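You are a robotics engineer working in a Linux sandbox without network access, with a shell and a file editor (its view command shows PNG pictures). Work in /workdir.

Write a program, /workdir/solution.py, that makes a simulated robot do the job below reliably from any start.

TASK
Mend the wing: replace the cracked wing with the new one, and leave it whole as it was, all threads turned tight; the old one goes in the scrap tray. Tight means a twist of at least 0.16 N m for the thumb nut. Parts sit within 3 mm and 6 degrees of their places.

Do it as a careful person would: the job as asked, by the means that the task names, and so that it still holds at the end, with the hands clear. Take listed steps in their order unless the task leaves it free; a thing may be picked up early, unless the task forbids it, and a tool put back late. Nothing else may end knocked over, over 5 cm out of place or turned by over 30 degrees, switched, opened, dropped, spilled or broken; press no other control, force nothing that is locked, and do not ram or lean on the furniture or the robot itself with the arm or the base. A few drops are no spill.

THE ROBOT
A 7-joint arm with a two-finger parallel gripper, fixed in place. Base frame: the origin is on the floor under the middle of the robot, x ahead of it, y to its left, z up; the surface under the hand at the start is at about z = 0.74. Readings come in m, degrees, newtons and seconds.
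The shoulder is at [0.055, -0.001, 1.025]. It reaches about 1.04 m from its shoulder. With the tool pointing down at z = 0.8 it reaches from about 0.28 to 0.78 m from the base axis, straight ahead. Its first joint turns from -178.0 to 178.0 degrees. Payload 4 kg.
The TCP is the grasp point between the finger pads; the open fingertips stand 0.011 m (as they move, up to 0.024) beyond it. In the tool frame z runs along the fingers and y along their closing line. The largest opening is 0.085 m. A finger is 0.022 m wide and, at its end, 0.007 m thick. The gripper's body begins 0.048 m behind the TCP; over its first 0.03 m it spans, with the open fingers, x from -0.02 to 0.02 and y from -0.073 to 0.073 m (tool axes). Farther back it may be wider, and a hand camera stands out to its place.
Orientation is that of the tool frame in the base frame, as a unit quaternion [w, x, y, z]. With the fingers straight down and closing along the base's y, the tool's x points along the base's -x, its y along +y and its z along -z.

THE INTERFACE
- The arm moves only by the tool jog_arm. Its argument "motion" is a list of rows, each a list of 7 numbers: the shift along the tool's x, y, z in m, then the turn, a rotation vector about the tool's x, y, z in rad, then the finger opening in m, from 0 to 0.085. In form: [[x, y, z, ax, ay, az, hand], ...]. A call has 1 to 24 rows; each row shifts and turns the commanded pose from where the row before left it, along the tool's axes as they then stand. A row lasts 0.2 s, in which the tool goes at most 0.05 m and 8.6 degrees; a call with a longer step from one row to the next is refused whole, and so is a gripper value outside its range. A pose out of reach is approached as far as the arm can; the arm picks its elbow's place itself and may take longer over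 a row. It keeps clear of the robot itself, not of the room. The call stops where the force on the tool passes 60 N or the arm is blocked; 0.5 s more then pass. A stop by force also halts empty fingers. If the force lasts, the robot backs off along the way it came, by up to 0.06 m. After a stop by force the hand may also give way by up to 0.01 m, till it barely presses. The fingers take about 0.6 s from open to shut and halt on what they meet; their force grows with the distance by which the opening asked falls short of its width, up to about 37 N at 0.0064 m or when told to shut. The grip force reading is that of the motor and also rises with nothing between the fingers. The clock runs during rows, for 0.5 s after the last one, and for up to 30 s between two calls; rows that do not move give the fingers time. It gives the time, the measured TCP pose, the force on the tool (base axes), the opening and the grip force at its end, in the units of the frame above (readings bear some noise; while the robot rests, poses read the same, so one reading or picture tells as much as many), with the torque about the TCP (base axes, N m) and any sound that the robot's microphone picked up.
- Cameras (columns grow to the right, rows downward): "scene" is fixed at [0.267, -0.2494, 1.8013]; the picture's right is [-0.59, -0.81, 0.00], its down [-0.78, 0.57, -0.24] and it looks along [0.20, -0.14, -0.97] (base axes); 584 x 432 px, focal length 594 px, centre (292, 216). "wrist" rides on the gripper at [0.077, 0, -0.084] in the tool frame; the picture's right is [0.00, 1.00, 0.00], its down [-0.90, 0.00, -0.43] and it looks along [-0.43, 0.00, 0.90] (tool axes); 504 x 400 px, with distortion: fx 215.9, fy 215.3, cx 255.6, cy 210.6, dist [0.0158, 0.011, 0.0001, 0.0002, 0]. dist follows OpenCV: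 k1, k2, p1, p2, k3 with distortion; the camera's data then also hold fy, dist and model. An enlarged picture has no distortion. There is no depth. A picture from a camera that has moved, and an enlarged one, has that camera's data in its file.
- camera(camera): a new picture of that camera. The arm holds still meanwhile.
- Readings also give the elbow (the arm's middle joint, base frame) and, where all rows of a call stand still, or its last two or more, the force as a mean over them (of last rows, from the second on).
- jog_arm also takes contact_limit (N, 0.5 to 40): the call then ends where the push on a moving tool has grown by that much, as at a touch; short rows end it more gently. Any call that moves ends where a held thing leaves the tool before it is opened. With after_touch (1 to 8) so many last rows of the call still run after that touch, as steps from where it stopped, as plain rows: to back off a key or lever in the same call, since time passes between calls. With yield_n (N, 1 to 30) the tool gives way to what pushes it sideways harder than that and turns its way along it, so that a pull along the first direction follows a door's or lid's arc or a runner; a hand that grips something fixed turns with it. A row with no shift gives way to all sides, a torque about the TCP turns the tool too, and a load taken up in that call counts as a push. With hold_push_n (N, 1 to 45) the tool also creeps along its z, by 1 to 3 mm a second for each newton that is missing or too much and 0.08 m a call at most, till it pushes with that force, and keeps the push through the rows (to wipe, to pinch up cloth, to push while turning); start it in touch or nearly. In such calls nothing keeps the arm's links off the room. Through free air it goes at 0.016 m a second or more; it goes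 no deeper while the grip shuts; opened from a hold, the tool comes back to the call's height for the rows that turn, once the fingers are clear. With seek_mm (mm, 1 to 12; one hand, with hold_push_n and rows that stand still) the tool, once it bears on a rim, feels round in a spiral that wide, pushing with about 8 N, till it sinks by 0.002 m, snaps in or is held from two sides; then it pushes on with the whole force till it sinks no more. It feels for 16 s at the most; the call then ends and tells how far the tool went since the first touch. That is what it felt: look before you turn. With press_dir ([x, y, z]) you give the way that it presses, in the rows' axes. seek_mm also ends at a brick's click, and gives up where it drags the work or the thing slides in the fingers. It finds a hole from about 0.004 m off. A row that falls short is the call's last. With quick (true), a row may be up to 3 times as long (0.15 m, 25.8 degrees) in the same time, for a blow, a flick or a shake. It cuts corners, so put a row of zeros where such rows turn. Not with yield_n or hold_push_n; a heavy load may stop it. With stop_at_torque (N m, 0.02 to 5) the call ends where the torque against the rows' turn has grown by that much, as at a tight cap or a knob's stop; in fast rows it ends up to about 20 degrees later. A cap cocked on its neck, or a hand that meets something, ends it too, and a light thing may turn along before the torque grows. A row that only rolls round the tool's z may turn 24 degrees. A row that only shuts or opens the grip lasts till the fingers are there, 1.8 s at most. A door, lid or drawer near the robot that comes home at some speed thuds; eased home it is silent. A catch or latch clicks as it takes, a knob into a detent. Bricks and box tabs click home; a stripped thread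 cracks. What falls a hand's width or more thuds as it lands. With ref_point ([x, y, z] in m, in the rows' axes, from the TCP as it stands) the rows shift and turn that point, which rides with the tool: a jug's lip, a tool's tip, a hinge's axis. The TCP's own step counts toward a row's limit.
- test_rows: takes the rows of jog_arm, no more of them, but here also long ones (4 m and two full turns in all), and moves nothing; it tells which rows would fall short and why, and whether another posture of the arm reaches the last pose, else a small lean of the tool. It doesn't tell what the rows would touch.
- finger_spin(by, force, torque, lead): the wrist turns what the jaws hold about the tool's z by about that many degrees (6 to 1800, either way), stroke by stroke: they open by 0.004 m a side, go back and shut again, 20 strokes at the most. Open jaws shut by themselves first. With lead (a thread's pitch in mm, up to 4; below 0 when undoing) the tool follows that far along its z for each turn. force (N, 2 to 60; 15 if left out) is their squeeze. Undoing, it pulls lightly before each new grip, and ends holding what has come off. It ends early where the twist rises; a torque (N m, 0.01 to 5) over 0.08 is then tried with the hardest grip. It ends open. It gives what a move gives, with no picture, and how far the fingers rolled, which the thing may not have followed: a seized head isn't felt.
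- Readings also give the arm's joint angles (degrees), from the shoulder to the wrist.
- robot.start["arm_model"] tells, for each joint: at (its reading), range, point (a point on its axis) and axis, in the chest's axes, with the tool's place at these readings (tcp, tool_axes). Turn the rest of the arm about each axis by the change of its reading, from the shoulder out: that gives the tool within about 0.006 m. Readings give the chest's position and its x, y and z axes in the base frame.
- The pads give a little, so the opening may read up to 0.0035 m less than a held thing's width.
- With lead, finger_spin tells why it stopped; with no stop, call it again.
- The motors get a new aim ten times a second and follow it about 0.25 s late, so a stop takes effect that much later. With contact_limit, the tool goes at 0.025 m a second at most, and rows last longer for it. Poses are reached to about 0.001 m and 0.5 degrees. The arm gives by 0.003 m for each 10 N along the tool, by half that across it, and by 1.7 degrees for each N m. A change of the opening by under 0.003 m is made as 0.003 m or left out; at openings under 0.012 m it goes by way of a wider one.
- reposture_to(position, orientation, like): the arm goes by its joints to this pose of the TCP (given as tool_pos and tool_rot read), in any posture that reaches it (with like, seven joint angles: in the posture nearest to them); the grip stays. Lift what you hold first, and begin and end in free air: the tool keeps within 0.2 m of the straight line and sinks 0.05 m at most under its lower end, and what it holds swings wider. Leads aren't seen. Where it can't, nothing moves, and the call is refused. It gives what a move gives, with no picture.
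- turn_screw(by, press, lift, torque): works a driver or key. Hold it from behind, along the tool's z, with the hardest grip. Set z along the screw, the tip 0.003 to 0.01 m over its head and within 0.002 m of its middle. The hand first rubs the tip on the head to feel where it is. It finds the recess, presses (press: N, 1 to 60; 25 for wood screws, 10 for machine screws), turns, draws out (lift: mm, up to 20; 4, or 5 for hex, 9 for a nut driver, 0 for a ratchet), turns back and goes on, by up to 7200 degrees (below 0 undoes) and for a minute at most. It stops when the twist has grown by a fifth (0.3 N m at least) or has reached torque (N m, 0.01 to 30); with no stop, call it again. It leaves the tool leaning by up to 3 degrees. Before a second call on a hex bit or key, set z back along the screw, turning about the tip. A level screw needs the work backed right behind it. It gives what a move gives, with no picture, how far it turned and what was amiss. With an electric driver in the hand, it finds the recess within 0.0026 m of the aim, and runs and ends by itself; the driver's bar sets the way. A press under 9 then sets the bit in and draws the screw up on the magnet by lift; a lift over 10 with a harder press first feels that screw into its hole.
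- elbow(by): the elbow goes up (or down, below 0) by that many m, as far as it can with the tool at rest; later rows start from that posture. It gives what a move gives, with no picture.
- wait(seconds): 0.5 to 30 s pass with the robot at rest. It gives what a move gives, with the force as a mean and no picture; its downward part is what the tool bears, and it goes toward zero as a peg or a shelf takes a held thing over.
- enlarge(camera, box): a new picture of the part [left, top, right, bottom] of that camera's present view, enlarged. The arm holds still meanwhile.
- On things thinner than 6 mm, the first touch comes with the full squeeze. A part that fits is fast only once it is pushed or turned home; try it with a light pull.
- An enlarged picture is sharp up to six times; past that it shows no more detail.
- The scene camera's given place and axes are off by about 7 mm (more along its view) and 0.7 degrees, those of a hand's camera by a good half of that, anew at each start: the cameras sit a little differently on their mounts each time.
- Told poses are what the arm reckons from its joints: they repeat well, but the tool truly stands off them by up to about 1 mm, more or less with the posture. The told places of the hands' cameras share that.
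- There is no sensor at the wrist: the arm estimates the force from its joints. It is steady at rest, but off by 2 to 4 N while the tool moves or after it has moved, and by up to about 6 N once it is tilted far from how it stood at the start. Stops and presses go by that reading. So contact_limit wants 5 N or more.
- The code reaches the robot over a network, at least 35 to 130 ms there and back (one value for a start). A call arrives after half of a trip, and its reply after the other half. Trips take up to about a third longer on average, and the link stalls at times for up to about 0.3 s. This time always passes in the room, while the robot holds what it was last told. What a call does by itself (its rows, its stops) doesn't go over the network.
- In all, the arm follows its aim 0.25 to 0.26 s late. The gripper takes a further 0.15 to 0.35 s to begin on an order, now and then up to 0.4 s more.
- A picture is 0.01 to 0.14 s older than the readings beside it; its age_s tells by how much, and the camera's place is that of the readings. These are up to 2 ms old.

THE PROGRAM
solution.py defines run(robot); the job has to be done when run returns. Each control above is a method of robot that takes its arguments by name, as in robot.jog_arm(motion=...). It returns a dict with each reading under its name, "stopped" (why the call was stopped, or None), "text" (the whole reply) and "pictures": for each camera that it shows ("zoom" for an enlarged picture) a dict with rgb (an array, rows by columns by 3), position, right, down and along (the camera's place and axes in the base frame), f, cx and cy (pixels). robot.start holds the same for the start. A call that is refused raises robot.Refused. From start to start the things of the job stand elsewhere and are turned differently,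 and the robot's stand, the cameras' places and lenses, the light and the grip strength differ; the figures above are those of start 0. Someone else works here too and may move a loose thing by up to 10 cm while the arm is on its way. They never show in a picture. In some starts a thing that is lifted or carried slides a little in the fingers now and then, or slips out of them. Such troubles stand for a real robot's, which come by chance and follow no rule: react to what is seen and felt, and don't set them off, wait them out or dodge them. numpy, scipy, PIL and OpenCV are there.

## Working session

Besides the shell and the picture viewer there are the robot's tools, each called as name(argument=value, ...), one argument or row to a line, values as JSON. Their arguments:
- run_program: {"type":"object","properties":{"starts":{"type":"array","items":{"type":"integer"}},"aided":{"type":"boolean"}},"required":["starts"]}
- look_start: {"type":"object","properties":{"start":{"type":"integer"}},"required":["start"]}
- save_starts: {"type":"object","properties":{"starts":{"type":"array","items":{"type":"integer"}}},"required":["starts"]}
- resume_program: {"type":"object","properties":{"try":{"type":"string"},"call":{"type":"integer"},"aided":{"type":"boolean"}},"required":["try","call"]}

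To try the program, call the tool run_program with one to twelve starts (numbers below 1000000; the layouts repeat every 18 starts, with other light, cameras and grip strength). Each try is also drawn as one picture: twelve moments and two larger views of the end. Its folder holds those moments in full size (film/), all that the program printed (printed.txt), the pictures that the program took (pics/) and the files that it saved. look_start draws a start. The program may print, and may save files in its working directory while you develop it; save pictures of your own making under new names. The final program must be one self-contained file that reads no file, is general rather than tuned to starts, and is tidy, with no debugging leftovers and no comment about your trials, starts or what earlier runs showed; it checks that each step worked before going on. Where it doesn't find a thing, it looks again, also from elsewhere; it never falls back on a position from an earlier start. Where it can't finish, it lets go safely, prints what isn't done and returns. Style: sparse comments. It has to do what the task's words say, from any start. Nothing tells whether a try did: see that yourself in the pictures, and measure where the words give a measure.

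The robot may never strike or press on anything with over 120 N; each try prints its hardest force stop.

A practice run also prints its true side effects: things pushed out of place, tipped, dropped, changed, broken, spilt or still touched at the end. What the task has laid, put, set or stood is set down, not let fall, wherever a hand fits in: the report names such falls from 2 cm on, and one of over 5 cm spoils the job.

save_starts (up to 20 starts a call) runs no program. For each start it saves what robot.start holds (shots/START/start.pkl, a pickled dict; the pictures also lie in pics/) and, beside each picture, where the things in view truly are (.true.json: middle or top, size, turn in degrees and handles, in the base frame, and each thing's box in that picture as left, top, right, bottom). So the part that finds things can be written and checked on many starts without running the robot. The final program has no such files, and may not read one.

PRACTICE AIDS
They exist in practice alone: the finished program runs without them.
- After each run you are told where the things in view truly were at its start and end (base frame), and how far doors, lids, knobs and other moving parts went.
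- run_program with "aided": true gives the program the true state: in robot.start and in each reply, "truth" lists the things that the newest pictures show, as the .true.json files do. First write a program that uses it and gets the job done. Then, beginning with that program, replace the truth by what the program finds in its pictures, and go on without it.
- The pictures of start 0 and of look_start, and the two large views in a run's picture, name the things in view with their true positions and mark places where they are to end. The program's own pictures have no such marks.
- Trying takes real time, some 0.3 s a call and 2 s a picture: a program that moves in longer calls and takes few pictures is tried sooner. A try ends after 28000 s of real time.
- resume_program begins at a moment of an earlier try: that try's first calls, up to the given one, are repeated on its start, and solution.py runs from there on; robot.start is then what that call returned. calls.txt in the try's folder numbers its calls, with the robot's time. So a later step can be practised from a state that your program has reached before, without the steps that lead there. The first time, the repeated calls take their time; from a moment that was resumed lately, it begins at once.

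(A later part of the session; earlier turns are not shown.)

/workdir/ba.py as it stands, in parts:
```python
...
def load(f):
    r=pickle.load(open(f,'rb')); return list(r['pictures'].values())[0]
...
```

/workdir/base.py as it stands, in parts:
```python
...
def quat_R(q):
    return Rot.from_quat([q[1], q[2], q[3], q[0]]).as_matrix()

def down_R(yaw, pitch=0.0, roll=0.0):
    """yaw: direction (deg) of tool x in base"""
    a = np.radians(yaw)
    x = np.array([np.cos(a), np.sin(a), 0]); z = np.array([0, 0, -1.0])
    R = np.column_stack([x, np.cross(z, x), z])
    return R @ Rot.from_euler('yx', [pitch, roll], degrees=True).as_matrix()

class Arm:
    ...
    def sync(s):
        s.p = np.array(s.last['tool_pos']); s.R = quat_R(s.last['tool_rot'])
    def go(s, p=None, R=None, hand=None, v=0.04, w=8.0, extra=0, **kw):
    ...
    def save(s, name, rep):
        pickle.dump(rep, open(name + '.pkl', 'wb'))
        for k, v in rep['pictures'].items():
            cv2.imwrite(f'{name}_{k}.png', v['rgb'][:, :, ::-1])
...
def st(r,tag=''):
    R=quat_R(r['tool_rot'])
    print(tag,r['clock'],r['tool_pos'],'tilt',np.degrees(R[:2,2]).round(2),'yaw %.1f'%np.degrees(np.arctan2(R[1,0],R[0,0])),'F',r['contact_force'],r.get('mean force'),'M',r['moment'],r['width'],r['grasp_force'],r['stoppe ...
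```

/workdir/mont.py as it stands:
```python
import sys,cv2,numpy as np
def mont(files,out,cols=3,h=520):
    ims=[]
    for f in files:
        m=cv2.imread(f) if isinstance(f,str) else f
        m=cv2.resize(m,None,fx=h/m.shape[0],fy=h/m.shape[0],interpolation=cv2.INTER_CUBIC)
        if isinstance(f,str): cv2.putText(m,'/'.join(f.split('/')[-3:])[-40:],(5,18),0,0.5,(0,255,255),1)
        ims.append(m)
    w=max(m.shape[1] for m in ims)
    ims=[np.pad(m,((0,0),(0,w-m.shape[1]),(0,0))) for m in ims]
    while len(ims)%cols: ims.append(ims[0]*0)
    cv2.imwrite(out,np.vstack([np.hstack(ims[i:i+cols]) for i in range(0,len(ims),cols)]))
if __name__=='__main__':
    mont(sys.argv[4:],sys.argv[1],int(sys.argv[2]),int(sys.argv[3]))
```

```bash
cd /workdir; d=$(ls -d runs/*|tail -1); cut -c1-250 $d/printed.txt; tail -3 $d/calls.txt
```

```text
[0.6739 0.082  0.89  ] 3.0 [0.6739, 0.0813, 0.8903] tilt [-0.08 -0.24] yaw 90.0 F [0.1, 0.8, 1.2] None M [0.07, -0.04, 0.26] 0.0 30.5 None {}
[0.6739 0.05   0.86  ] 4.0 [0.6736, 0.0492, 0.8604] tilt [0. 0.] yaw 90.0 F [-0.8, -0.7, 0.4] None M [0.34, 0.21, 0.12] 0.0 30.6 None {}
[0.6739 0.05   0.84  ] 6.9 [0.674, 0.0495, 0.8521] tilt [-0.08 -0.08] yaw 90.0 F [-1.2, -0.5, 3.2] None M [0.36, 0.1, 0.11] 0.0 27.8 stopped in row 12: the force on the tool changed by as much as was asked; the commanded pose now lies on the row's li
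[0.6739 0.05   0.87  ] 7.7 [0.6734, 0.0504, 0.8699] tilt [ 0.08 -0.08] yaw 90.0 F [0.1, -0.2, -0.5] None M [0.33, 0.07, 0.0] 0.0 29.9 None {}
[0.6739 0.082  0.87  ] 9.3 [0.6739, 0.0824, 0.8703] tilt [-0.05  0.1 ] yaw 55.0 F [-1.6, -1.0, 0.2] None M [0.39, -0.26, -0.11] 0.0308 0.1 None {}
[0.6739 0.082  0.8425] 11.1 [0.6736, 0.0825, 0.8422] tilt [-0.05  0.1 ] yaw 55.2 F [-1.0, -0.9, 2.8] None M [0.41, -0.15, 0.15] 0.0308 0.0 None {}
[0.6739 0.082  0.8425] 12.3 [0.6745, 0.0813, 0.8426] tilt [0. 0.] yaw 55.0 F [2.8, -1.7, 2.8] [0.76, -1.47, 2.94] M [0.36, -0.02, 0.12] 0.024 37.4 None {}
[0.6739 0.082  0.8425] 13.7 [0.6752, 0.0817, 0.8426] tilt [ 0.25 -0.26] yaw 124.8 F [3.0, -1.7, 2.1] None M [0.28, 0.13, 0.08] 0.024 37.2 None {}
[([0.675, 0.05, 0.82], -90.0, [0.812, 0.828]), ([0.675, 0.082, 0.824], -20.0, [0.817, 0.831]), ([0.675, 0.018, 0.823], -90.0, [0.816, 0.83])]
[0.6739 0.082  0.8425] 14.9 [0.6741, 0.0822, 0.8426] tilt [-0.26  0.  ] yaw 124.8 F [-0.8, -2.0, 2.2] [0.75, -2.04, 1.81] M [0.4, 0.06, 0.1] 0.0308 0.1 None {}
[0.6739 0.082  0.8425] 16.3 [0.6739, 0.082, 0.8423] tilt [0.05 0.41] yaw 54.8 F [-0.4, -1.0, 2.2] None M [0.27, 0.06, 0.25] 0.0308 0.1 None {}
[0.6739 0.082  0.8425] 18.2 [0.6745, 0.0817, 0.8425] tilt [0.1  0.31] yaw 54.9 F [3.1, -0.5, 0.8] [1.89, -0.61, 1.11] M [0.15, 0.31, 0.19] 0.0232 37.2 None {}
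[0.6739 0.082  0.8425] 19.6 [0.6748, 0.0818, 0.8426] tilt [ 0.31 -0.16] yaw 125.1 F [2.8, -0.2, 0.4] None M [0.01, 0.08, 0.3] 0.0232 37.3 None {}
[([0.675, 0.05, 0.82], -90.0, [0.812, 0.828]), ([0.675, 0.082, 0.824], 50.0, [0.817, 0.831]), ([0.675, 0.018, 0.823], -90.0, [0.816, 0.83])]
[0.6739 0.082  0.8425] 21.0 [0.674, 0.0821, 0.8425] tilt [-0.2   0.11] yaw 125.1 F [0.9, -1.0, 0.9] [1.53, -0.62, 0.33] M [0.29, 0.25, 0.3] 0.0312 0.1 None {}
[0.6739 0.082  0.8425] 22.4 [0.6738, 0.0819, 0.8429] tilt [0.05 0.41] yaw 54.7 F [1.0, 0.2, 1.5] None M [0.06, 0.3, -0.01] 0.0312 0.1 None {}
[0.6739 0.082  0.8425] 23.6 [0.6747, 0.0818, 0.8433] tilt [ 0.21 -0.15] yaw 54.7 F [3.5, -1.6, 1.8] [2.36, -1.03, 1.46] M [0.11, 0.21, 0.11] 0.024 37.2 None {}
[0.6739 0.082  0.8425] 25.1 [0.675, 0.0817, 0.8434] tilt [0.41 0.04] yaw 125.0 F [4.2, -3.0, 2.8] None M [0.28, 0.19, 0.15] 0.024 37.6 None {}
[([0.675, 0.05, 0.82], -90.0, [0.812, 0.828]), ([0.675, 0.082, 0.824], 120.0, [0.817, 0.831]), ([0.675, 0.018, 0.823], -90.0, [0.816, 0.83])]
[0.6739 0.082  0.8425] 26.3 [0.674, 0.0822, 0.8423] tilt [-0.05  0.15] yaw 125.0 F [0.4, -1.3, 0.4] [2.57, -2.35, 1.7] M [0.27, 0.08, 0.13] 0.0308 0.0 None {}
[0.6739 0.082  0.8425] 27.7 [0.6738, 0.0826, 0.8429] tilt [-0.21  0.15] yaw 54.5 F [1.8, 0.1, 2.0] None M [0.2, 0.6, 0.19] 0.0308 0.0 None {}
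[0.6739 0.082  0.8425] 29.1 [0.675, 0.0822, 0.843] tilt [0. 0.] yaw 54.7 F [3.8, -0.3, 2.3] [2.84, 0.24, 2.02] M [0.11, 0.39, 0.18] 0.024 30.6 None {}
[0.6739 0.082  0.8425] 30.7 [0.6749, 0.0822, 0.8432] tilt [ 0.2  -0.11] yaw 125.0 F [3.1, 0.3, 2.2] None M [-0.08, 0.16, 0.24] 0.024 30.6 None {}
[([0.675, 0.05, 0.82], -90.0, [0.812, 0.828]), ([0.675, 0.082, 0.824], -170.0, [0.817, 0.831]), ([0.675, 0.018, 0.823], -90.0, [0.816, 0.83])]
[0.6739 0.082  0.8425] 32.4 [0.6739, 0.0823, 0.842] tilt [ 0.2  -0.11] yaw 125.0 F [1.2, -0.3, 2.3] [1.83, -0.13, 2.22] M [0.12, 0.24, 0.38] 0.0308 0.1 None {}
[0.6739 0.082  0.8425] 34.1 [0.6741, 0.0823, 0.842] tilt [0.15 0.21] yaw 54.8 F [-1.1, 0.5, 0.0] None M [0.27, 0.05, 0.12] 0.0308 0.0 None {}
[0.6739 0.082  0.8425] 35.3 [0.675, 0.0818, 0.8421] tilt [0.31 0.16] yaw 54.8 F [1.7, -0.3, 0.4] [-0.11, 0.22, 0.21] M [0.27, 0.11, 0.03] 0.0232 33.8 None {}
[0.6739 0.082  0.8425] 36.7 [0.6751, 0.0819, 0.8422] tilt [ 0.2  -0.11] yaw 124.8 F [2.1, -1.4, 0.8] None M [0.14, -0.16, 0.09] 0.0232 33.0 None {}
[([0.675, 0.05, 0.82], -90.0, [0.812, 0.828]), ([0.675, 0.082, 0.824], -100.0, [0.817, 0.831]), ([0.675, 0.018, 0.823], -90.0, [0.816, 0.83])]
[0.6739 0.082  0.8425] 37.9 [0.6739, 0.0822, 0.8424] tilt [ 0.26 -0.  ] yaw 124.9 F [0.1, -1.0, 1.2] [0.83, -1.22, 0.52] M [0.22, -0.02, 0.08] 0.0312 0.0 None {}
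[0.6739 0.082  0.8425] 39.3 [0.6744, 0.0817, 0.8423] tilt [0.26 0.  ] yaw 54.9 F [0.6, 0.1, -0.2] None M [0.16, 0.18, 0.23] 0.0312 0.1 None {}
[0.6739 0.082  0.8425] 40.5 [0.6747, 0.0817, 0.8424] tilt [0.26 0.  ] yaw 55.0 F [3.5, -1.2, 0.3] [2.11, -0.78, 0.58] M [0.24, 0.12, 0.24] 0.0236 37.4 None {}
[0.6739 0.082  0.8425] 41.9 [0.6749, 0.0816, 0.8426] tilt [ 0.46 -0.11] yaw 125.0 F [3.3, -0.2, 1.1] None M [0.06, -0.06, 0.06] 0.0236 37.2 None {}
[([0.675, 0.05, 0.82], -90.0, [0.812, 0.828]), ([0.675, 0.082, 0.825], -30.0, [0.818, 0.832]), ([0.675, 0.018, 0.823], -90.0, [0.816, 0.83])]
[0.6739 0.082  0.8425] 43.4 [0.6742, 0.082, 0.8425] tilt [-0.1   0.05] yaw 125.1 F [1.1, -0.3, 2.0] [1.57, -0.61, 1.31] M [0.11, 0.21, 0.1] 0.0316 0.0 None {}
[0.6739 0.082  0.8425] 44.8 [0.6736, 0.0818, 0.8423] tilt [0.05 0.41] yaw 54.8 F [-0.2, -0.4, 0.5] None M [0.21, -0.03, 0.38] 0.0316 0.1 None {}
[0.6739 0.082  0.8425] 46.5 [0.6748, 0.0817, 0.8426] tilt [ 0.05 -0.1 ] yaw 54.8 F [2.9, -0.2, -0.3] [2.23, -0.04, -0.14] M [0.12, 0.17, 0.25] 0.0236 37.3 None {}
[0.6739 0.082  0.8425] 48.0 [0.6751, 0.0817, 0.8426] tilt [ 0.46 -0.11] yaw 125.0 F [1.9, 0.8, 1.4] None M [-0.07, -0.04, 0.31] 0.0236 37.3 None {}
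[([0.675, 0.05, 0.82], -90.0, [0.812, 0.828]), ([0.675, 0.082, 0.825], 40.0, [0.818, 0.832]), ([0.675, 0.018, 0.823], -90.0, [0.816, 0.83])]
[0.6739 0.082  0.8425] 49.5 [0.6743, 0.0821, 0.8426] tilt [-0.15  0.21] yaw 125.0 F [0.1, -0.3, 0.4] [0.58, -0.01, 0.45] M [0.23, 0.18, 0.37] 0.0316 0.0 None {}
[0.6739 0.082  0.8425] 51.0 [0.6739, 0.0824, 0.8432] tilt [-0.05  0.1 ] yaw 54.8 F [1.0, 0.0, 0.5] None M [0.1, 0.12, 0.2] 0.0316 0.1 None {}
[0.6739 0.082  0.8425] 52.2 [0.6748, 0.0819, 0.8423] tilt [0.1  0.05] yaw 54.9 F [2.4, -0.4, 1.1] [1.59, -0.47, 1.03] M [0.04, 0.06, 0.21] 0.0232 34.1 None {}
[0.6739 0.082  0.8425] 53.6 [0.6749, 0.0819, 0.8424] tilt [ 0.26 -0.  ] yaw 124.9 F [3.3, -1.9, 1.0] None M [0.27, 0.02, 0.1] 0.0232 33.3 None {}
[([0.675, 0.05, 0.82], -90.0, [0.812, 0.828]), ([0.675, 0.082, 0.825], 110.0, [0.818, 0.832]), ([0.675, 0.018, 0.823], -90.0, [0.816, 0.83])]
[0.6739 0.082  0.8425] 54.9 [0.6739, 0.0822, 0.8426] tilt [ 0.26 -0.  ] yaw 124.9 F [0.6, -1.8, 1.3] [1.41, -1.7, 0.9] M [0.5, 0.09, 0.24] 0.0312 0.0 None {}
[0.6739 0.082  0.8425] 56.3 [0.6741, 0.0822, 0.8425] tilt [0.1  0.05] yaw 54.7 F [-1.1, -0.7, 0.6] None M [0.14, -0.28, 0.17] 0.0312 0.0 None {}
[0.6739 0.082  0.8425] 58.3 [0.6745, 0.0816, 0.8423] tilt [0.31 0.16] yaw 54.7 F [2.1, -1.7, 1.6] [1.15, -1.46, 1.4] M [0.24, -0.14, 0.17] 0.0236 37.3 None {}
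[0.6739 0.082  0.8425] 59.8 [0.6748, 0.0816, 0.8423] tilt [ 0.26 -0.  ] yaw 125.0 F [2.9, -1.2, 1.0] None M [0.25, 0.05, -0.05] 0.0236 37.4 None {}
[([0.675, 0.05, 0.82], -90.0, [0.812, 0.828]), ([0.675, 0.082, 0.825], 179.0, [0.818, 0.832]), ([0.675, 0.018, 0.823], -90.0, [0.816, 0.83])]
[0.6739 0.082  0.8425] 61.0 [0.674, 0.0821, 0.8428] tilt [ 0.26 -0.  ] yaw 125.0 F [-2.1, 1.6, 2.3] [0.08, 0.43, 1.35] M [-0.07, -0.22, 0.03] 0.0316 0.0 None {}
[0.6739 0.082  0.8425] 62.5 [0.6736, 0.082, 0.8428] tilt [-0.06  0.36] yaw 54.8 F [0.4, 0.7, 0.7] None M [0.15, 0.12, 0.08] 0.0316 0.2 None {}
[0.6739 0.082  0.8425] 64.2 [0.6747, 0.0816, 0.8432] tilt [0.15 0.21] yaw 54.9 F [1.9, -0.7, 1.8] [1.02, -0.53, 0.82] M [0.13, -0.09, 0.09] 0.024 36.8 None {}
[0.6739 0.082  0.8425] 65.8 [0.675, 0.0817, 0.8431] tilt [ 0.3  -0.16] yaw 124.7 F [2.8, 0.2, 2.7] None M [-0.15, -0.05, 0.09] 0.0236 37.3 None {}
[([0.675, 0.05, 0.82], -90.0, [0.812, 0.828]), ([0.675, 0.082, 0.825], -111.0, [0.818, 0.832]), ([0.675, 0.018, 0.823], -90.0, [0.816, 0.83])]
[0.6739 0.082  0.8425] 66.9 [0.6738, 0.0826, 0.8424] tilt [ 0.1  -0.05] yaw 125.0 F [-1.1, -0.3, 1.2] [0.84, -0.19, 1.76] M [0.06, -0.14, 0.09] 0.0316 0.1 None {}
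[0.6739 0.082  0.8425] 68.3 [0.6743, 0.0819, 0.8432] tilt [0.31 0.16] yaw 54.6 F [-0.3, -0.8, 1.8] None M [0.22, 0.17, 0.15] 0.0316 0.2 None {}
[0.6739 0.082  0.8425] 69.9 [0.6735, 0.0825, 0.8422] tilt [0.16 0.16] yaw 89.8 F [0.3, 0.2, 1.5] None M [0.27, 0.11, -0.05] 0.0316 0.2 None {}
47 68.3 s jog_arm
48 69.9 s jog_arm
49 70.0 s enlarge
```

```bash
cd /workdir; python3 - <<'EOF'
from ba import *
import re
L=[l for l in open('runs/003_start1/printed.txt') if l.startswith('go')][1:13]
for i,l in enumerate(L):
    p=np.array(eval(l.split('->')[1].split('rot')[0]))
    P=load(f'runs/003_start1/z{i:02d}.pkl')
    y=P['right']; x=-0.9027*P['down']-0.4303*P['along']; z=-0.4303*P['down']+0.9027*P['along']
    R=np.column_stack([x,y,z])
    print(p,P['position'],(R.T@(P['position']-p)*1000).round(2), P['f'],P['cx'],P['cy'],P['age_s'])
from base import quat_R
for i in range(18):
    s=pickle.load(open(f'shots/{i}/start.pkl','rb')); P=s['pictures']['wrist']; R=quat_R(s['tool_rot'])
    print(i,(R.T@(P['position']-s['tool_pos'])*1000).round(2),(R.T@P['along']).round(4),P['f'],P['fy'],P['cx'],P['cy'],P['dist'])
EOF
```

```text
[0.6754 0.0504 0.8897] [0.6077 0.0887 0.9741] [ 77.57  -0.47 -84.6 ] 592.6 253.6 171.9 0.028
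[0.6748 0.0495 0.89  ] [0.6739 0.1263 0.9744] [ 76.72  -0.92 -84.47] 592.6 250.9 174.6 0.035
[0.6746 0.0504 0.8904] [0.7278 0.1047 0.9755] [ 76.35  -0.61 -84.8 ] 592.6 248.2 174.6 0.049
[0.6753 0.0506 0.8897] [0.7515 0.0502 0.9742] [ 7.584e+01 -1.000e-02 -8.483e+01] 592.6 250.9 177.3 0.053
[0.6755 0.0492 0.8893] [ 0.7287 -0.0053  0.9744] [ 76.13   1.   -85.11] 592.6 256.4 171.9 0.044
[0.6744 0.05   0.8902] [ 0.6738 -0.027   0.9746] [ 76.76   0.81 -84.62] 592.6 259.1 174.6 0.024
[0.6754 0.0502 0.89  ] [0.6159 0.0014 0.9752] [ 77.29   0.67 -84.89] 592.6 253.6 171.9 0.038
[0.6748 0.0497 0.9503] [ 0.6738 -0.0279  1.0346] [ 77.07   0.86 -84.8 ] 592.6 253.6 251.3 0.025
[0.6741 0.0497 0.9502] [0.7503 0.0499 1.0351] [ 7.609e+01 -7.000e-02 -8.500e+01] 592.6 253.6 254.1 0.032
[0.6759 0.0501 0.9504] [0.6751 0.1271 1.0351] [ 76.82  -1.   -84.86] 592.6 253.6 251.3 0.03
[0.6148 0.0497 0.8804] [0.6145 0.1267 0.9648] [ 76.87  -0.79 -84.51] 592.9 21.0 155.6 0.035
[ 0.6748 -0.0192  0.8792] [0.674  0.0572 0.9649] [ 76.8   -0.83 -85.35] 598.8 248.1 441.5 0.024
0 [ 77.3   -0.57 -84.5 ] [-4.303e-01 -5.000e-04  9.027e-01] 215.9 215.3 255.6 210.6 [0.0158 0.011  0.0001 0.0002 0.    ]
1 [ 77.7   0.  -84.9] [-4.296e-01  8.000e-04  9.030e-01] 215.9 215.3 255.6 210.6 [0.0158 0.011  0.0001 0.0002 0.    ]
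2 [ 77.9  -0.2 -84.7] [-0.4297  0.0018  0.9029] 215.9 215.3 255.6 210.6 [0.0158 0.011  0.0001 0.0002 0.    ]
3 [ 77.8  -0.2 -85. ] [-0.4298 -0.0015  0.903 ] 215.9 215.3 255.6 210.6 [0.0158 0.011  0.0001 0.0002 0.    ]
4 [ 77.4  -1.  -85. ] [-4.308e-01 -1.000e-04  9.024e-01] 215.9 215.3 255.6 210.6 [0.0158 0.011  0.0001 0.0002 0.    ]
5 [ 76.13  -0.58 -84.85] [-0.4286  0.0017  0.9035] 215.9 215.3 255.6 210.6 [0.0158 0.011  0.0001 0.0002 0.    ]
6 [ 76.3   0.7 -84.8] [-4.297e-01 -1.000e-04  9.030e-01] 215.9 215.3 255.6 210.6 [0.0158 0.011  0.0001 0.0002 0.    ]
7 [ 77.9   0.  -85. ] [-0.4313 -0.0013  0.9022] 215.9 215.3 255.6 210.6 [0.0158 0.011  0.0001 0.0002 0.    ]
8 [ 76.53  -0.6  -84.95] [-4.280e-01  5.000e-04  9.037e-01] 215.9 215.3 255.6 210.6 [0.0158 0.011  0.0001 0.0002 0.    ]
9 [ 75.8  -0.2 -85.1] [-0.43    0.      0.9028] 215.9 215.3 255.6 210.6 [0.0158 0.011  0.0001 0.0002 0.    ]
10 [ 77.9   0.7 -85. ] [-4.312e-01 -7.000e-04  9.022e-01] 215.9 215.3 255.6 210.6 [0.0158 0.011  0.0001 0.0002 0.    ]
11 [ 7.82e+01 -3.00e-02 -8.49e+01] [-4.313e-01  2.000e-04  9.023e-01] 215.9 215.3 255.6 210.6 [0.0158 0.011  0.0001 0.0002 0.    ]
12 [ 76.5  -1.6 -85. ] [-0.4288  0.0017  0.9034] 215.9 215.3 255.6 210.6 [0.0158 0.011  0.0001 0.0002 0.    ]
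13 [ 78.03   0.6  -84.86] [-4.297e-01 -5.000e-04  9.030e-01] 215.9 215.3 255.6 210.6 [0.0158 0.011  0.0001 0.0002 0.    ]
14 [ 77.83   0.33 -85.06] [-0.4302  0.0023  0.9028] 215.9 215.3 255.6 210.6 [0.0158 0.011  0.0001 0.0002 0.    ]
15 [ 76.3  -1.1 -84.9] [-4.311e-01  4.000e-04  9.023e-01] 215.9 215.3 255.6 210.6 [0.0158 0.011  0.0001 0.0002 0.    ]
16 [ 76.8  -0.6 -84.8] [-4.294e-01 -8.000e-04  9.031e-01] 215.9 215.3 255.6 210.6 [0.0158 0.011  0.0001 0.0002 0.    ]
17 [ 77.    -1.22 -84.8 ] [-4.303e-01 -6.000e-04  9.027e-01] 215.9 215.3 255.6 210.6 [0.0158 0.011  0.0001 0.0002 0.    ]
```

```bash
cd /workdir; cat base.py > solution.py; cat >> solution.py <<'EOF'
def nuts(r): print('     ',[ (t['centre'],t['yaw'],t['tilt'],t['foot_top_z']) for t in r['truth'] if t['name'] in('thumb nut','wing clamp')])
def run(robot):
    import time
    a = Arm(robot)
    J=lambda rows,**k: robot.jog_arm(motion=[[float(x) for x in r] for r in rows],**k)
    n=np.array([0.6749,0.0817,0.83])
    a.go(n+[0,0,0.0225], down_R(90), hand=0.031)
    for i in range(3):
        t=time.time()
        r=robot.finger_spin(by=-360, force=15, lead=-0.8); st(r); nuts(r); print(time.time()-t)
    a.last=r; a.sync()
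    a.save('g1z', robot.enlarge(camera='wrist', box=[195,180,315,280]))
    for i in range(10):
        t=time.time()
        r=robot.finger_spin(by=-360, force=15, lead=-0.8); st(r); nuts(r); print(time.time()-t)
        if r['stopped']: break
    a.save('g2z', robot.enlarge(camera='wrist', box=[195,180,315,280]))
EOF
```

```text
(no output)
```

resume_program(
  try="005_start1",
  call=49,
  aided=true,
)

```text
start 1: the program ran to its end; ended at 183 s after 7 calls; force stops 0; side effects: wg nut is still touched; picture: runs/006_start1/film.png
truly, at the start (base frame, m): new wing middle [0.653, 0.319, 0.759], turned 160.0 degrees; wing clamp middle [0.675, 0.05, 0.82], turned -90.0 degrees; thumb nut middle [0.675, 0.082, 0.823], turned -90.0 degrees; thumb nut middle [0.675, 0.018, 0.823], turned -90.0 degrees; cracked wing middle [0.676, 0.05, 0.829], turned -90.0 degrees; scrap top [0.715, -0.188, 0.744], turned -86.0 degrees
truly, at the end (base frame, m): new wing middle [0.653, 0.319, 0.759], turned 160.0 degrees; wing clamp middle [0.675, 0.05, 0.82], turned -90.0 degrees; thumb nut middle [0.675, 0.082, 0.828], turned 164.0 degrees; thumb nut middle [0.675, 0.018, 0.823], turned -90.0 degrees; cracked wing middle [0.676, 0.05, 0.829], turned -90.0 degrees; scrap top [0.715, -0.188, 0.744], turned -86.0 degrees; wing leaflet middle [0.947, 0.158, 0.873], turned -91.0 degrees; scrap tray middle [0.715, -0.188, 0.758], turned -86.0 degrees
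[0.6749 0.0817 0.8525] 70.9 [0.6756, 0.0818, 0.8532] tilt [-0.   -0.32] yaw 89.8 F [-0.1, -1.1, 0.1] None M [0.3, 0.15, -0.12] 0.0316 0.1 None {}
 108.3 [0.6746, 0.0821, 0.8546] tilt [ 0.24 -0.41] yaw 89.7 F [-0.2, -1.0, 1.0] [-0.25, -0.93, 0.95] M [0.2, 0.14, 0.13] 0.0352 0.1 None {'fingers rolled': -360.0, 'strokes': 4}
      [([0.675, 0.05, 0.82], -90.0, 0, [0.812, 0.828]), ([0.675, 0.082, 0.826], -108.0, 0, [0.819, 0.833]), ([0.675, 0.018, 0.823], -90.0, 0, [0.816, 0.83])]
37.44938516616821
 145.5 [0.6747, 0.0821, 0.8553] tilt [ 0.57 -0.4 ] yaw 90.3 F [0.5, 0.3, 1.1] [0.43, 0.29, 1.14] M [0.11, 0.2, 0.08] 0.0352 0.1 None {'fingers rolled': -360.0, 'strokes': 4}
      [([0.675, 0.05, 0.82], -90.0, 0, [0.812, 0.828]), ([0.675, 0.082, 0.827], -106.0, 0, [0.82, 0.834]), ([0.675, 0.018, 0.823], -90.0, 0, [0.816, 0.83])]
26.585450410842896
 181.0 [0.6765, 0.0826, 0.8589] tilt [ 0.69 -1.26] yaw 0.5 F [1.6, 0.6, 2.5] [1.58, 0.62, 2.71] M [-0.01, 0.18, -0.11] 0.0 30.8 the grip shut on nothing {'fingers rolled': -270.0, 'strokes': 3}
      [([0.675, 0.05, 0.82], -90.0, 0, [0.812, 0.828]), ([0.675, 0.082, 0.828], 164.0, 0, [0.821, 0.835]), ([0.675, 0.018, 0.823], -90.0, 0, [0.816, 0.83])]
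31.187091827392578
 183.3 [0.6765, 0.0827, 0.8589] tilt [ 0.69 -1.26] yaw 0.5 F [1.5, 0.5, 2.5] [1.48, 0.58, 2.5] M [0.02, 0.15, -0.12] 0.0 30.6 the jaws are shut, and hold nothing {'fingers rolled': 0.0, 'strokes': 0}
      [([0.675, 0.05, 0.82], -90.0, 0, [0.812, 0.828]), ([0.675, 0.082, 0.828], 164.0, 0, [0.821, 0.835]), ([0.675, 0.018, 0.823], -90.0, 0, [0.816, 0.83])]
2.0881474018096924
```

```bash
cd /workdir; d=$(ls -d runs/*|tail -1); cut -c1-350 $d/printed.txt; tail -3 $d/calls.txt
```

```text
[0.6749 0.0817 0.8525] 70.9 [0.6756, 0.0818, 0.8532] tilt [-0.   -0.32] yaw 89.8 F [-0.1, -1.1, 0.1] None M [0.3, 0.15, -0.12] 0.0316 0.1 None {}
 108.3 [0.6746, 0.0821, 0.8546] tilt [ 0.24 -0.41] yaw 89.7 F [-0.2, -1.0, 1.0] [-0.25, -0.93, 0.95] M [0.2, 0.14, 0.13] 0.0352 0.1 None {'fingers rolled': -360.0, 'strokes': 4}
      [([0.675, 0.05, 0.82], -90.0, 0, [0.812, 0.828]), ([0.675, 0.082, 0.826], -108.0, 0, [0.819, 0.833]), ([0.675, 0.018, 0.823], -90.0, 0, [0.816, 0.83])]
37.44938516616821
 145.5 [0.6747, 0.0821, 0.8553] tilt [ 0.57 -0.4 ] yaw 90.3 F [0.5, 0.3, 1.1] [0.43, 0.29, 1.14] M [0.11, 0.2, 0.08] 0.0352 0.1 None {'fingers rolled': -360.0, 'strokes': 4}
      [([0.675, 0.05, 0.82], -90.0, 0, [0.812, 0.828]), ([0.675, 0.082, 0.827], -106.0, 0, [0.82, 0.834]), ([0.675, 0.018, 0.823], -90.0, 0, [0.816, 0.83])]
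26.585450410842896
 181.0 [0.6765, 0.0826, 0.8589] tilt [ 0.69 -1.26] yaw 0.5 F [1.6, 0.6, 2.5] [1.58, 0.62, 2.71] M [-0.01, 0.18, -0.11] 0.0 30.8 the grip shut on nothing {'fingers rolled': -270.0, 'strokes': 3}
      [([0.675, 0.05, 0.82], -90.0, 0, [0.812, 0.828]), ([0.675, 0.082, 0.828], 164.0, 0, [0.821, 0.835]), ([0.675, 0.018, 0.823], -90.0, 0, [0.816, 0.83])]
31.187091827392578
 183.3 [0.6765, 0.0827, 0.8589] tilt [ 0.69 -1.26] yaw 0.5 F [1.5, 0.5, 2.5] [1.48, 0.58, 2.5] M [0.02, 0.15, -0.12] 0.0 30.6 the jaws are shut, and hold nothing {'fingers rolled': 0.0, 'strokes': 0}
      [([0.675, 0.05, 0.82], -90.0, 0, [0.812, 0.828]), ([0.675, 0.082, 0.828], 164.0, 0, [0.821, 0.835]), ([0.675, 0.018, 0.823], -90.0, 0, [0.816, 0.83])]
2.0881474018096924
54 181.2 s enlarge
55 183.3 s finger_spin
56 183.4 s enlarge
```

```bash
cd /workdir; cat base.py > solution.py; cat >> solution.py <<'EOF'
def nuts(r): print('     ',[ (t['centre'],t['yaw'],t['tilt'],t['foot_top_z']) for t in r['truth'] if t['name'] in('thumb nut','wing clamp')])
def run(robot):
    import time
    a = Arm(robot)
    J=lambda rows,**k: robot.jog_arm(motion=[[float(x) for x in r] for r in rows],**k)
    n=np.array([0.6749,0.0817,0.83])
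    a.go(n+[0,0,0.0225], down_R(-100), hand=0.031, w=23.9)
    for i in range(14):
        t=time.time()
        a.go(hand=0.015)
        r=a.go(a.p+[0,0,0.00066],R=down_R(140), w=23.9); nuts(r)
        z0=r['tool_pos'][2]
        r=a.go(a.p+[0,0,0.002],extra=1); nuts(r)
        a.save(f'g{i:02d}', robot.enlarge(camera='wrist', box=[195,180,315,280]))
        if r['tool_pos'][2]-z0>0.0014:
            r=a.go(a.p+[0,0,0.002],extra=1); nuts(r)
            if r['contact_force'][2]>-3: break
            a.go(a.p-[0,0,0.002])
        a.go(a.p-[0,0,0.002])
        a.go(hand=0.031)
        a.go(R=down_R(-100), w=23.9); print(time.time()-t)
    r=a.go(a.p+[0,0,0.01],extra=1); nuts(r)
    a.save('h', robot.enlarge(camera='wrist', box=[195,180,315,280]))
EOF
```

```text
(no output)
```

resume_program(
  try="005_start1",
  call=49,
  aided=true,
)

```text
start 1: the program ran to its end; ended at 139 s after 50 calls; force stops 0; side effects: none; picture: runs/007_start1/film.png
truly, at the start (base frame, m): new wing middle [0.653, 0.319, 0.759], turned 160.0 degrees; wing clamp middle [0.675, 0.05, 0.82], turned -90.0 degrees; thumb nut middle [0.675, 0.082, 0.823], turned -90.0 degrees; thumb nut middle [0.675, 0.018, 0.823], turned -90.0 degrees; cracked wing middle [0.676, 0.05, 0.829], turned -90.0 degrees; scrap top [0.715, -0.188, 0.744], turned -86.0 degrees
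truly, at the end (base frame, m): new wing middle [0.653, 0.319, 0.759], turned 160.0 degrees; wing clamp middle [0.675, 0.05, 0.82], turned -91.0 degrees; thumb nut middle [0.675, 0.082, 0.823], turned -82.0 degrees; thumb nut middle [0.675, 0.018, 0.823], turned -90.0 degrees; cracked wing middle [0.676, 0.05, 0.829], turned -90.0 degrees; scrap top [0.715, -0.188, 0.744], turned -86.0 degrees; wing leaflet middle [0.947, 0.158, 0.873], turned -91.0 degrees; scrap tray middle [0.715, -0.188, 0.758], turned -86.0 degrees
3.02] M [0.05, 0.03, 0.04] 0.0152 0.1 None {}
[0.6749 0.0817 0.8565] 126.8 [0.675, 0.0817, 0.8547] tilt [0.07 0.09] yaw 98.8 F [-1.5, 1.2, 4.3] None M [0.12, -0.12, -0.02] 0.0152 0.1 None {}
      [([0.675, 0.05, 0.82], -91.0, 0, [0.812, 0.828]), ([0.675, 0.082, 0.823], -51.0, 0, [0.816, 0.83]), ([0.675, 0.018, 0.823], -90.0, 0, [0.816, 0.83])]
[0.6749 0.0817 0.8585] 127.8 [0.6748, 0.0815, 0.8553] tilt [ 0.09 -0.07] yaw 99.3 F [-0.8, 0.5, 0.9] None M [0.14, -0.05, 0.01] 0.0152 0.0 None {}
      [([0.675, 0.05, 0.82], -91.0, 0, [0.812, 0.828]), ([0.675, 0.082, 0.823], -51.0, 0, [0.816, 0.83]), ([0.675, 0.018, 0.823], -90.0, 0, [0.816, 0.83])]
[0.6749 0.0817 0.8565] 128.7 [0.6752, 0.0817, 0.8547] tilt [ 0.25 -0.06] yaw 99.4 F [-1.8, -0.3, 3.3] None M [0.26, -0.09, 0.01] 0.0152 0.0 None {}
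[0.6749 0.0817 0.8565] 129.8 [0.6749, 0.0817, 0.8532] tilt [ 0.09 -0.07] yaw 99.4 F [-0.1, -0.5, 1.6] [-0.83, -0.47, 2.84] M [0.22, 0.04, 0.04] 0.0312 0.1 None {}
[0.6749 0.0817 0.8565] 132.3 [0.6749, 0.082, 0.8542] tilt [-0.18  0.18] yaw -140.8 F [-1.7, 0.8, -0.7] None M [0.16, -0.21, 0.1] 0.0312 0.0 None {}
10.665933847427368
[0.6749 0.0817 0.8565] 133.4 [0.6748, 0.082, 0.8546] tilt [-0.15  0.07] yaw -141.0 F [0.4, 0.1, 3.0] [-0.52, 0.26, 1.31] M [-0.02, 0.03, 0.11] 0.0156 0.2 None {}
[0.6749 0.0817 0.8571] 136.0 [0.675, 0.0819, 0.8546] tilt [ 0.09 -0.07] yaw 99.1 F [-0.5, 0.5, 2.4] None M [-0.12, -0.05, 0.2] 0.0152 0.1 None {}
      [([0.675, 0.05, 0.82], -91.0, 0, [0.812, 0.828]), ([0.675, 0.082, 0.823], -82.0, 0, [0.816, 0.83]), ([0.675, 0.018, 0.823], -90.0, 0, [0.816, 0.83])]
[0.6749 0.0817 0.8591] 137.0 [0.6746, 0.0822, 0.8567] tilt [ 0.25 -0.06] yaw 99.3 F [-0.2, -1.3, -0.2] None M [0.27, -0.04, 0.1] 0.0152 0.0 None {}
      [([0.675, 0.05, 0.82], -91.0, 0, [0.812, 0.828]), ([0.675, 0.082, 0.823], -82.0, 0, [0.816, 0.83]), ([0.675, 0.018, 0.823], -90.0, 0, [0.816, 0.83])]
[0.6749 0.0817 0.8611] 138.1 [0.6747, 0.0819, 0.8588] tilt [ 0.09 -0.07] yaw 99.3 F [0.0, 1.0, -0.4] None M [-0.01, 0.06, 0.11] 0.0152 0.0 None {}
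      [([0.675, 0.05, 0.82], -91.0, 0, [0.812, 0.828]), ([0.675, 0.082, 0.823], -82.0, 0, [0.816, 0.83]), ([0.675, 0.018, 0.823], -90.0, 0, [0.816, 0.83])]
[0.6749 0.0817 0.8711] 139.1 [0.6753, 0.0824, 0.8682] tilt [ 0.01 -0.16] yaw 99.3 F [-0.1, -1.8, 2.2] None M [0.39, 0.0, 0.2] 0.0152 0.1 None {}
      [([0.675, 0.05, 0.82], -91.0, 0, [0.812, 0.828]), ([0.675, 0.082, 0.823], -82.0, 0, [0.816, 0.83]), ([0.675, 0.018, 0.823], -90.0, 0, [0.816, 0.83])]
```

```bash
cd /workdir; d=$(ls -d runs/*|tail -1); cut -c1-200 $d/printed.txt; tail -3 $d/calls.txt; python3 mont.py v/a.png 4 380 $d/[gh]*_zoom.png
```

```text
[0.6749 0.0817 0.8525] 73.9 [0.6753, 0.0815, 0.8515] tilt [-0.07 -0.15] yaw -140.8 F [0.2, -2.1, 3.3] None M [0.17, 0.0, 0.06] 0.0316 0.4 None {'out of reach, approached as far as the arm can': 'row 7
[0.6749 0.0817 0.8525] 75.6 [0.6748, 0.0822, 0.8522] tilt [-0.07 -0.15] yaw -140.8 F [1.3, -2.8, 5.5] [0.89, -2.44, 4.93] M [0.44, 0.28, -0.01] 0.0232 36.9 None {}
[0.6749 0.0817 0.8532] 78.0 [0.6748, 0.0819, 0.8518] tilt [-0.09  0.07] yaw 98.8 F [1.0, -0.7, 5.4] None M [0.28, 0.23, 0.08] 0.0232 37.5 None {}
      [([0.675, 0.05, 0.82], -91.0, 0, [0.812, 0.828]), ([0.675, 0.082, 0.825], 141.0, 0, [0.818, 0.832]), ([0.675, 0.018, 0.823], -90.0, 0, [0.816, 0.83])]
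[0.6749 0.0817 0.8552] 79.0 [0.6748, 0.0819, 0.8518] tilt [-0.09  0.07] yaw 98.9 F [2.1, -0.6, 0.2] None M [0.34, 0.14, 0.06] 0.0232 37.0 None {}
      [([0.675, 0.05, 0.82], -91.0, 0, [0.812, 0.828]), ([0.675, 0.082, 0.825], 142.0, 0, [0.818, 0.832]), ([0.675, 0.018, 0.823], -90.0, 0, [0.816, 0.83])]
[0.6749 0.0817 0.8532] 79.9 [0.6748, 0.0819, 0.8518] tilt [-0.09  0.07] yaw 98.9 F [0.6, -0.9, 3.0] None M [0.31, 0.14, 0.07] 0.0232 37.1 None {}
[0.6749 0.0817 0.8532] 81.1 [0.6749, 0.0817, 0.8506] tilt [-0.09  0.07] yaw 98.9 F [-0.3, -0.5, 2.0] [0.12, -0.62, 2.46] M [0.36, -0.04, 0.05] 0.0312 0.1 None {}
[0.6749 0.0817 0.8532] 83.5 [0.6749, 0.0813, 0.8516] tilt [-0.15  0.07] yaw -140.8 F [-0.4, -1.2, 2.8] None M [0.14, 0.05, 0.13] 0.0312 0.1 None {}
16.448590755462646
[0.6749 0.0817 0.8532] 85.2 [0.6745, 0.0817, 0.8522] tilt [-0.22 -0.08] yaw -140.8 F [-3.1, -0.5, 3.0] [-1.71, -0.92, 3.17] M [0.09, -0.05, 0.25] 0.0232 37.1 None {}
[0.6749 0.0817 0.8538] 87.7 [0.6746, 0.0827, 0.8519] tilt [-0.06 -0.25] yaw 99.2 F [0.1, 0.6, 0.8] None M [0.23, -0.4, 0.3] 0.0232 37.1 None {}
      [([0.675, 0.05, 0.82], -91.0, 0, [0.812, 0.828]), ([0.675, 0.082, 0.825], 23.0, 0, [0.818, 0.832]), ([0.675, 0.018, 0.823], -90.0, 0, [0.816, 0.83])]
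[0.6749 0.0817 0.8558] 88.7 [0.6747, 0.0826, 0.8519] tilt [-0.07 -0.09] yaw 99.2 F [0.7, 0.7, -0.2] None M [0.26, -0.4, 0.24] 0.0232 36.8 None {}
      [([0.675, 0.05, 0.82], -91.0, 0, [0.812, 0.828]), ([0.675, 0.082, 0.825], 23.0, 0, [0.818, 0.832]), ([0.675, 0.018, 0.823], -90.0, 0, [0.816, 0.83])]
[0.6749 0.0817 0.8538] 89.6 [0.6747, 0.0826, 0.8519] tilt [-0.07 -0.09] yaw 99.2 F [0.4, 0.8, 1.3] None M [0.26, -0.37, 0.24] 0.0232 37.1 None {}
[0.6749 0.0817 0.8538] 90.8 [0.6751, 0.0823, 0.8511] tilt [-0.07 -0.09] yaw 99.2 F [-0.2, -0.3, 0.9] [-0.36, 0.01, 0.76] M [0.22, -0.14, 0.22] 0.0312 0.0 None {}
[0.6749 0.0817 0.8538] 93.2 [0.675, 0.0816, 0.8516] tilt [-0.15  0.07] yaw -140.5 F [0.8, -1.1, 3.8] None M [0.25, 0.22, 0.26] 0.0312 0.3 None {}
17.224042654037476
[0.6749 0.0817 0.8538] 95.0 [0.6747, 0.0819, 0.8522] tilt [-0.15  0.07] yaw -141.1 F [-0.3, 0.2, 3.5] [-0.06, -0.06, 2.87] M [0.22, 0.11, 0.15] 0.0232 36.5 None {}
[0.6749 0.0817 0.8545] 97.4 [0.6749, 0.082, 0.8519] tilt [-0.09  0.07] yaw 99.1 F [-1.2, -1.5, 1.7] None M [0.4, -0.07, -0.05] 0.0232 37.4 None {}
      [([0.675, 0.05, 0.82], -91.0, 0, [0.812, 0.828]), ([0.675, 0.082, 0.824], -97.0, 0, [0.817, 0.831]), ([0.675, 0.018, 0.823], -90.0, 0, [0.816, 0.83])]
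[0.6749 0.0817 0.8565] 98.4 [0.6748, 0.0821, 0.8519] tilt [-0.16 -0.01] yaw 99.2 F [-0.3, -0.6, -3.7] None M [0.24, -0.07, -0.03] 0.0232 37.1 None {}
      [([0.675, 0.05, 0.82], -91.0, 0, [0.812, 0.828]), ([0.675, 0.082, 0.824], -97.0, 0, [0.817, 0.831]), ([0.675, 0.018, 0.823], -90.0, 0, [0.816, 0.83])]
[0.6749 0.0817 0.8545] 99.3 [0.6748, 0.0821, 0.8519] tilt [-0.16 -0.01] yaw 99.2 F [-1.9, -1.0, 0.8] None M [0.24, -0.05, -0.02] 0.0232 36.8 None {}
[0.6749 0.0817 0.8545] 100.8 [0.6748, 0.0821, 0.8519] tilt [-0.16 -0.01] yaw 99.2 F [-1.4, -0.9, 0.7] [-1.5, -0.96, 0.37] M [0.23, -0.07, -0.07] 0.0312 0.1 None {}
[0.6749 0.0817 0.8545] 103.2 [0.6751, 0.0816, 0.852] tilt [-0.15  0.07] yaw -140.7 F [1.4, 0.0, 1.5] None M [0.13, 0.19, 0.1] 0.0312 0.1 None {}
16.856569290161133
[0.6749 0.0817 0.8545] 104.3 [0.6748, 0.082, 0.8522] tilt [-0.11 -0.04] yaw -140.8 F [0.9, 0.7, 1.6] [0.66, 0.16, 1.97] M [0.03, 0.05, 0.17] 0.0232 37.1 None {}
[0.6749 0.0817 0.8551] 107.5 [0.6748, 0.082, 0.8519] tilt [ 0.01 -0.16] yaw 99.2 F [2.2, 0.5, -2.5] None M [0.1, 0.08, 0.05] 0.0232 36.9 None {}
      [([0.675, 0.05, 0.82], -91.0, 0, [0.812, 0.828]), ([0.675, 0.082, 0.824], 144.0, 0, [0.817, 0.831]), ([0.675, 0.018, 0.823], -90.0, 0, [0.816, 0.83])]
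[0.6749 0.0817 0.8571] 108.5 [0.6748, 0.082, 0.8519] tilt [ 0.01 -0.16] yaw 99.3 F [1.7, 0.3, -7.4] None M [0.11, 0.06, 0.06] 0.0232 36.9 None {}
      [([0.675, 0.05, 0.82], -91.0, 0, [0.812, 0.828]), ([0.675, 0.082, 0.824], 144.0, 0, [0.817, 0.831]), ([0.675, 0.018, 0.823], -90.0, 0, [0.816, 0.83])]
[0.6749 0.0817 0.8551] 109.4 [0.6748, 0.082, 0.8519] tilt [ 0.01 -0.16] yaw 99.3 F [0.0, 0.1, -4.7] None M [0.08, 0.07, 0.08] 0.0232 37.4 None {}
[0.6749 0.0817 0.8551] 111.7 [0.675, 0.0819, 0.8506] tilt [-0.06 -0.25] yaw 99.3 F [0.7, -0.1, 2.5] [0.53, -0.18, 1.8] M [0.09, 0.06, 0.11] 0.0312 0.0 None {}
[0.6749 0.0817 0.8551] 114.1 [0.6755, 0.0808, 0.8531] tilt [-0.15  0.07] yaw -141.0 F [0.0, -0.2, 2.0] None M [0.22, 0.15, 0.07] 0.0312 0.1 None {}
17.723528385162354
[0.6749 0.0817 0.8551] 115.4 [0.6753, 0.0816, 0.855] tilt [-0.18  0.18] yaw -141.0 F [0.4, 0.1, 4.2] [-0.31, 0.14, 3.37] M [0.23, 0.04, -0.02] 0.0152 0.3 None {}
[0.6749 0.0817 0.8558] 117.7 [0.676, 0.0818, 0.8548] tilt [0.06 0.25] yaw 98.7 F [0.9, 0.6, 4.1] None M [-0.02, 0.09, 0.01] 0.0152 0.0 None {}
      [([0.675, 0.05, 0.82], -91.0, 0, [0.812, 0.828]), ([0.675, 0.082, 0.824], 40.0, 0, [0.817, 0.831]), ([0.675, 0.018, 0.823], -90.0, 0, [0.816, 0.83])]
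[0.6749 0.0817 0.8578] 118.7 [0.6751, 0.0817, 0.8549] tilt [0. 0.] yaw 99.2 F [0.5, 0.2, 2.4] None M [-0.04, 0.14, 0.03] 0.0152 0.0 None {}
      [([0.675, 0.05, 0.82], -91.0, 0, [0.812, 0.828]), ([0.675, 0.082, 0.824], 41.0, 0, [0.817, 0.831]), ([0.675, 0.018, 0.823], -90.0, 0, [0.816, 0.83])]
[0.6749 0.0817 0.8558] 119.6 [0.6748, 0.0821, 0.8549] tilt [-0.01  0.16] yaw 99.3 F [-0.2, 0.4, 3.1] None M [0.0, 0.18, 0.01] 0.0152 0.2 None {}
[0.6749 0.0817 0.8558] 120.8 [0.6752, 0.082, 0.8531] tilt [-0.01  0.16] yaw 99.3 F [-1.1, 0.2, 2.2] [-0.25, 0.26, 3.0] M [-0.14, -0.07, -0.03] 0.0312 0.0 None {}
[0.6749 0.0817 0.8558] 123.2 [0.6757, 0.0818, 0.8534] tilt [-0.19  0.18] yaw -140.6 F [0.1, -1.5, 1.6] None M [0.3, 0.02, 0.09] 0.0312 0.0 None {}
10.909116983413696
[0.6749 0.0817 0.8558] 124.4 [0.6749, 0.0818, 0.8548] tilt [-0.04  0.11] yaw -140.7 F [0.9, -0.2, 3.8] [0.74, -0.42, 3.02] M [0.05, 0.03, 0.04] 0.0152 0.1 None {}
[0.6749 0.0817 0.8565] 126.8 [0.675, 0.0817, 0.8547] tilt [0.07 0.09] yaw 98.8 F [-1.5, 1.2, 4.3] None M [0.12, -0.12, -0.02] 0.0152 0.1 None {}
      [([0.675, 0.05, 0.82], -91.0, 0, [0.812, 0.828]), ([0.675, 0.082, 0.823], -51.0, 0, [0.816, 0.83]), ([0.675, 0.018, 0.823], -90.0, 0, [0.816, 0.83])]
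[0.6749 0.0817 0.8585] 127.8 [0.6748, 0.0815, 0.8553] tilt [ 0.09 -0.07] yaw 99.3 F [-0.8, 0.5, 0.9] None M [0.14, -0.05, 0.01] 0.0152 0.0 None {}
      [([0.675, 0.05, 0.82], -91.0, 0, [0.812, 0.828]), ([0.675, 0.082, 0.823], -51.0, 0, [0.816, 0.83]), ([0.675, 0.018, 0.823], -90.0, 0, [0.816, 0.83])]
[0.6749 0.0817 0.8565] 128.7 [0.6752, 0.0817, 0.8547] tilt [ 0.25 -0.06] yaw 99.4 F [-1.8, -0.3, 3.3] None M [0.26, -0.09, 0.01] 0.0152 0.0 None {}
[0.6749 0.0817 0.8565] 129.8 [0.6749, 0.0817, 0.8532] tilt [ 0.09 -0.07] yaw 99.4 F [-0.1, -0.5, 1.6] [-0.83, -0.47, 2.84] M [0.22, 0.04, 0.04] 0.0312 0.1 None {}
[0.6749 0.0817 0.8565] 132.3 [0.6749, 0.082, 0.8542] tilt [-0.18  0.18] yaw -140.8 F [-1.7, 0.8, -0.7] None M [0.16, -0.21, 0.1] 0.0312 0.0 None {}
10.665933847427368
[0.6749 0.0817 0.8565] 133.4 [0.6748, 0.082, 0.8546] tilt [-0.15  0.07] yaw -141.0 F [0.4, 0.1, 3.0] [-0.52, 0.26, 1.31] M [-0.02, 0.03, 0.11] 0.0156 0.2 None {}
[0.6749 0.0817 0.8571] 136.0 [0.675, 0.0819, 0.8546] tilt [ 0.09 -0.07] yaw 99.1 F [-0.5, 0.5, 2.4] None M [-0.12, -0.05, 0.2] 0.0152 0.1 None {}
      [([0.675, 0.05, 0.82], -91.0, 0, [0.812, 0.828]), ([0.675, 0.082, 0.823], -82.0, 0, [0.816, 0.83]), ([0.675, 0.018, 0.823], -90.0, 0, [0.816, 0.83])]
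[0.6749 0.0817 0.8591] 137.0 [0.6746, 0.0822, 0.8567] tilt [ 0.25 -0.06] yaw 99.3 F [-0.2, -1.3, -0.2] None M [0.27, -0.04, 0.1] 0.0152 0.0 None {}
      [([0.675, 0.05, 0.82], -91.0, 0, [0.812, 0.828]), ([0.675, 0.082, 0.823], -82.0, 0, [0.816, 0.83]), ([0.675, 0.018, 0.823], -90.0, 0, [0.816, 0.83])]
[0.6749 0.0817 0.8611] 138.1 [0.6747, 0.0819, 0.8588] tilt [ 0.09 -0.07] yaw 99.3 F [0.0, 1.0, -0.4] None M [-0.01, 0.06, 0.11] 0.0152 0.0 None {}
      [([0.675, 0.05, 0.82], -91.0, 0, [0.812, 0.828]), ([0.675, 0.082, 0.823], -82.0, 0, [0.816, 0.83]), ([0.675, 0.018, 0.823], -90.0, 0, [0.816, 0.83])]
[0.6749 0.0817 0.8711] 139.1 [0.6753, 0.0824, 0.8682] tilt [ 0.01 -0.16] yaw 99.3 F [-0.1, -1.8, 2.2] None M [0.39, 0.0, 0.2] 0.0152 0.1 None {}
      [([0.675, 0.05, 0.82], -91.0, 0, [0.812, 0.828]), ([0.675, 0.082, 0.823], -82.0, 0, [0.816, 0.83]), ([0.675, 0.018, 0.823], -90.0, 0, [0.816, 0.83])]
97 138.1 s jog_arm
98 139.1 s jog_arm
99 139.2 s enlarge
```

```bash
cd /workdir; cat >> base.py <<'EOF'
def nuts(r): print('     ',[ (t['centre'],t['yaw'],t['tilt'],t['foot_top_z']) for t in r['truth'] if t['name'] in('thumb nut','wing clamp')])
def roll(s, deg, dz=0.0, w=23.9, extra=0, **kw):
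    """deg>0: yaw increases (undo)"""
    n=int(np.ceil(abs(deg)/w))
    s.last=s.r.jog_arm(motion=[[0,0,-dz/n,0,0,float(-np.radians(deg)/n),s.hand]]*n+[[0]*6+[s.hand]]*extra, **kw)
    s.p=s.p+[0,0,dz]; s.R=s.R@Rot.from_euler('z',-deg,degrees=True).as_matrix()
    if s.last['stopped']: s.sync()
    st(s.last,'roll %.0f %.4f'%(deg,s.p[2])); return s.last
EOF
cat base.py > solution.py; cat >> solution.py <<'EOF'
def run(robot):
    import time
    a = Arm(robot)
    n=np.array([0.6749,0.0817,0.83])
    a.go(n+[0,0,0.0222], down_R(90), hand=0.031)
    roll(a,-220)
    for i in range(14):
        t=time.time()
        a.go(hand=0.015)
        r=roll(a,270,0.00075); nuts(r)
        z0=r['tool_pos'][2]
        r=a.go(a.p+[0,0,0.002],extra=1); nuts(r)
        a.save(f'g{i:02d}', robot.enlarge(camera='wrist', box=[195,180,315,280]))
        if r['tool_pos'][2]-z0>0.0014:
            r=a.go(a.p+[0,0,0.002],extra=1); nuts(r)
            if r['contact_force'][2]>-3: break
            a.go(a.p-[0,0,0.002])
        a.go(hand=0.031); a.sync()
        roll(a,-270, z0-a.p[2]); print(time.time()-t)
    r=a.go(a.p+[0,0,0.01],extra=1); nuts(r)
    a.save('h', robot.enlarge(camera='wrist', box=[195,180,315,280]))
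EOF
```

```text
(no output)
```

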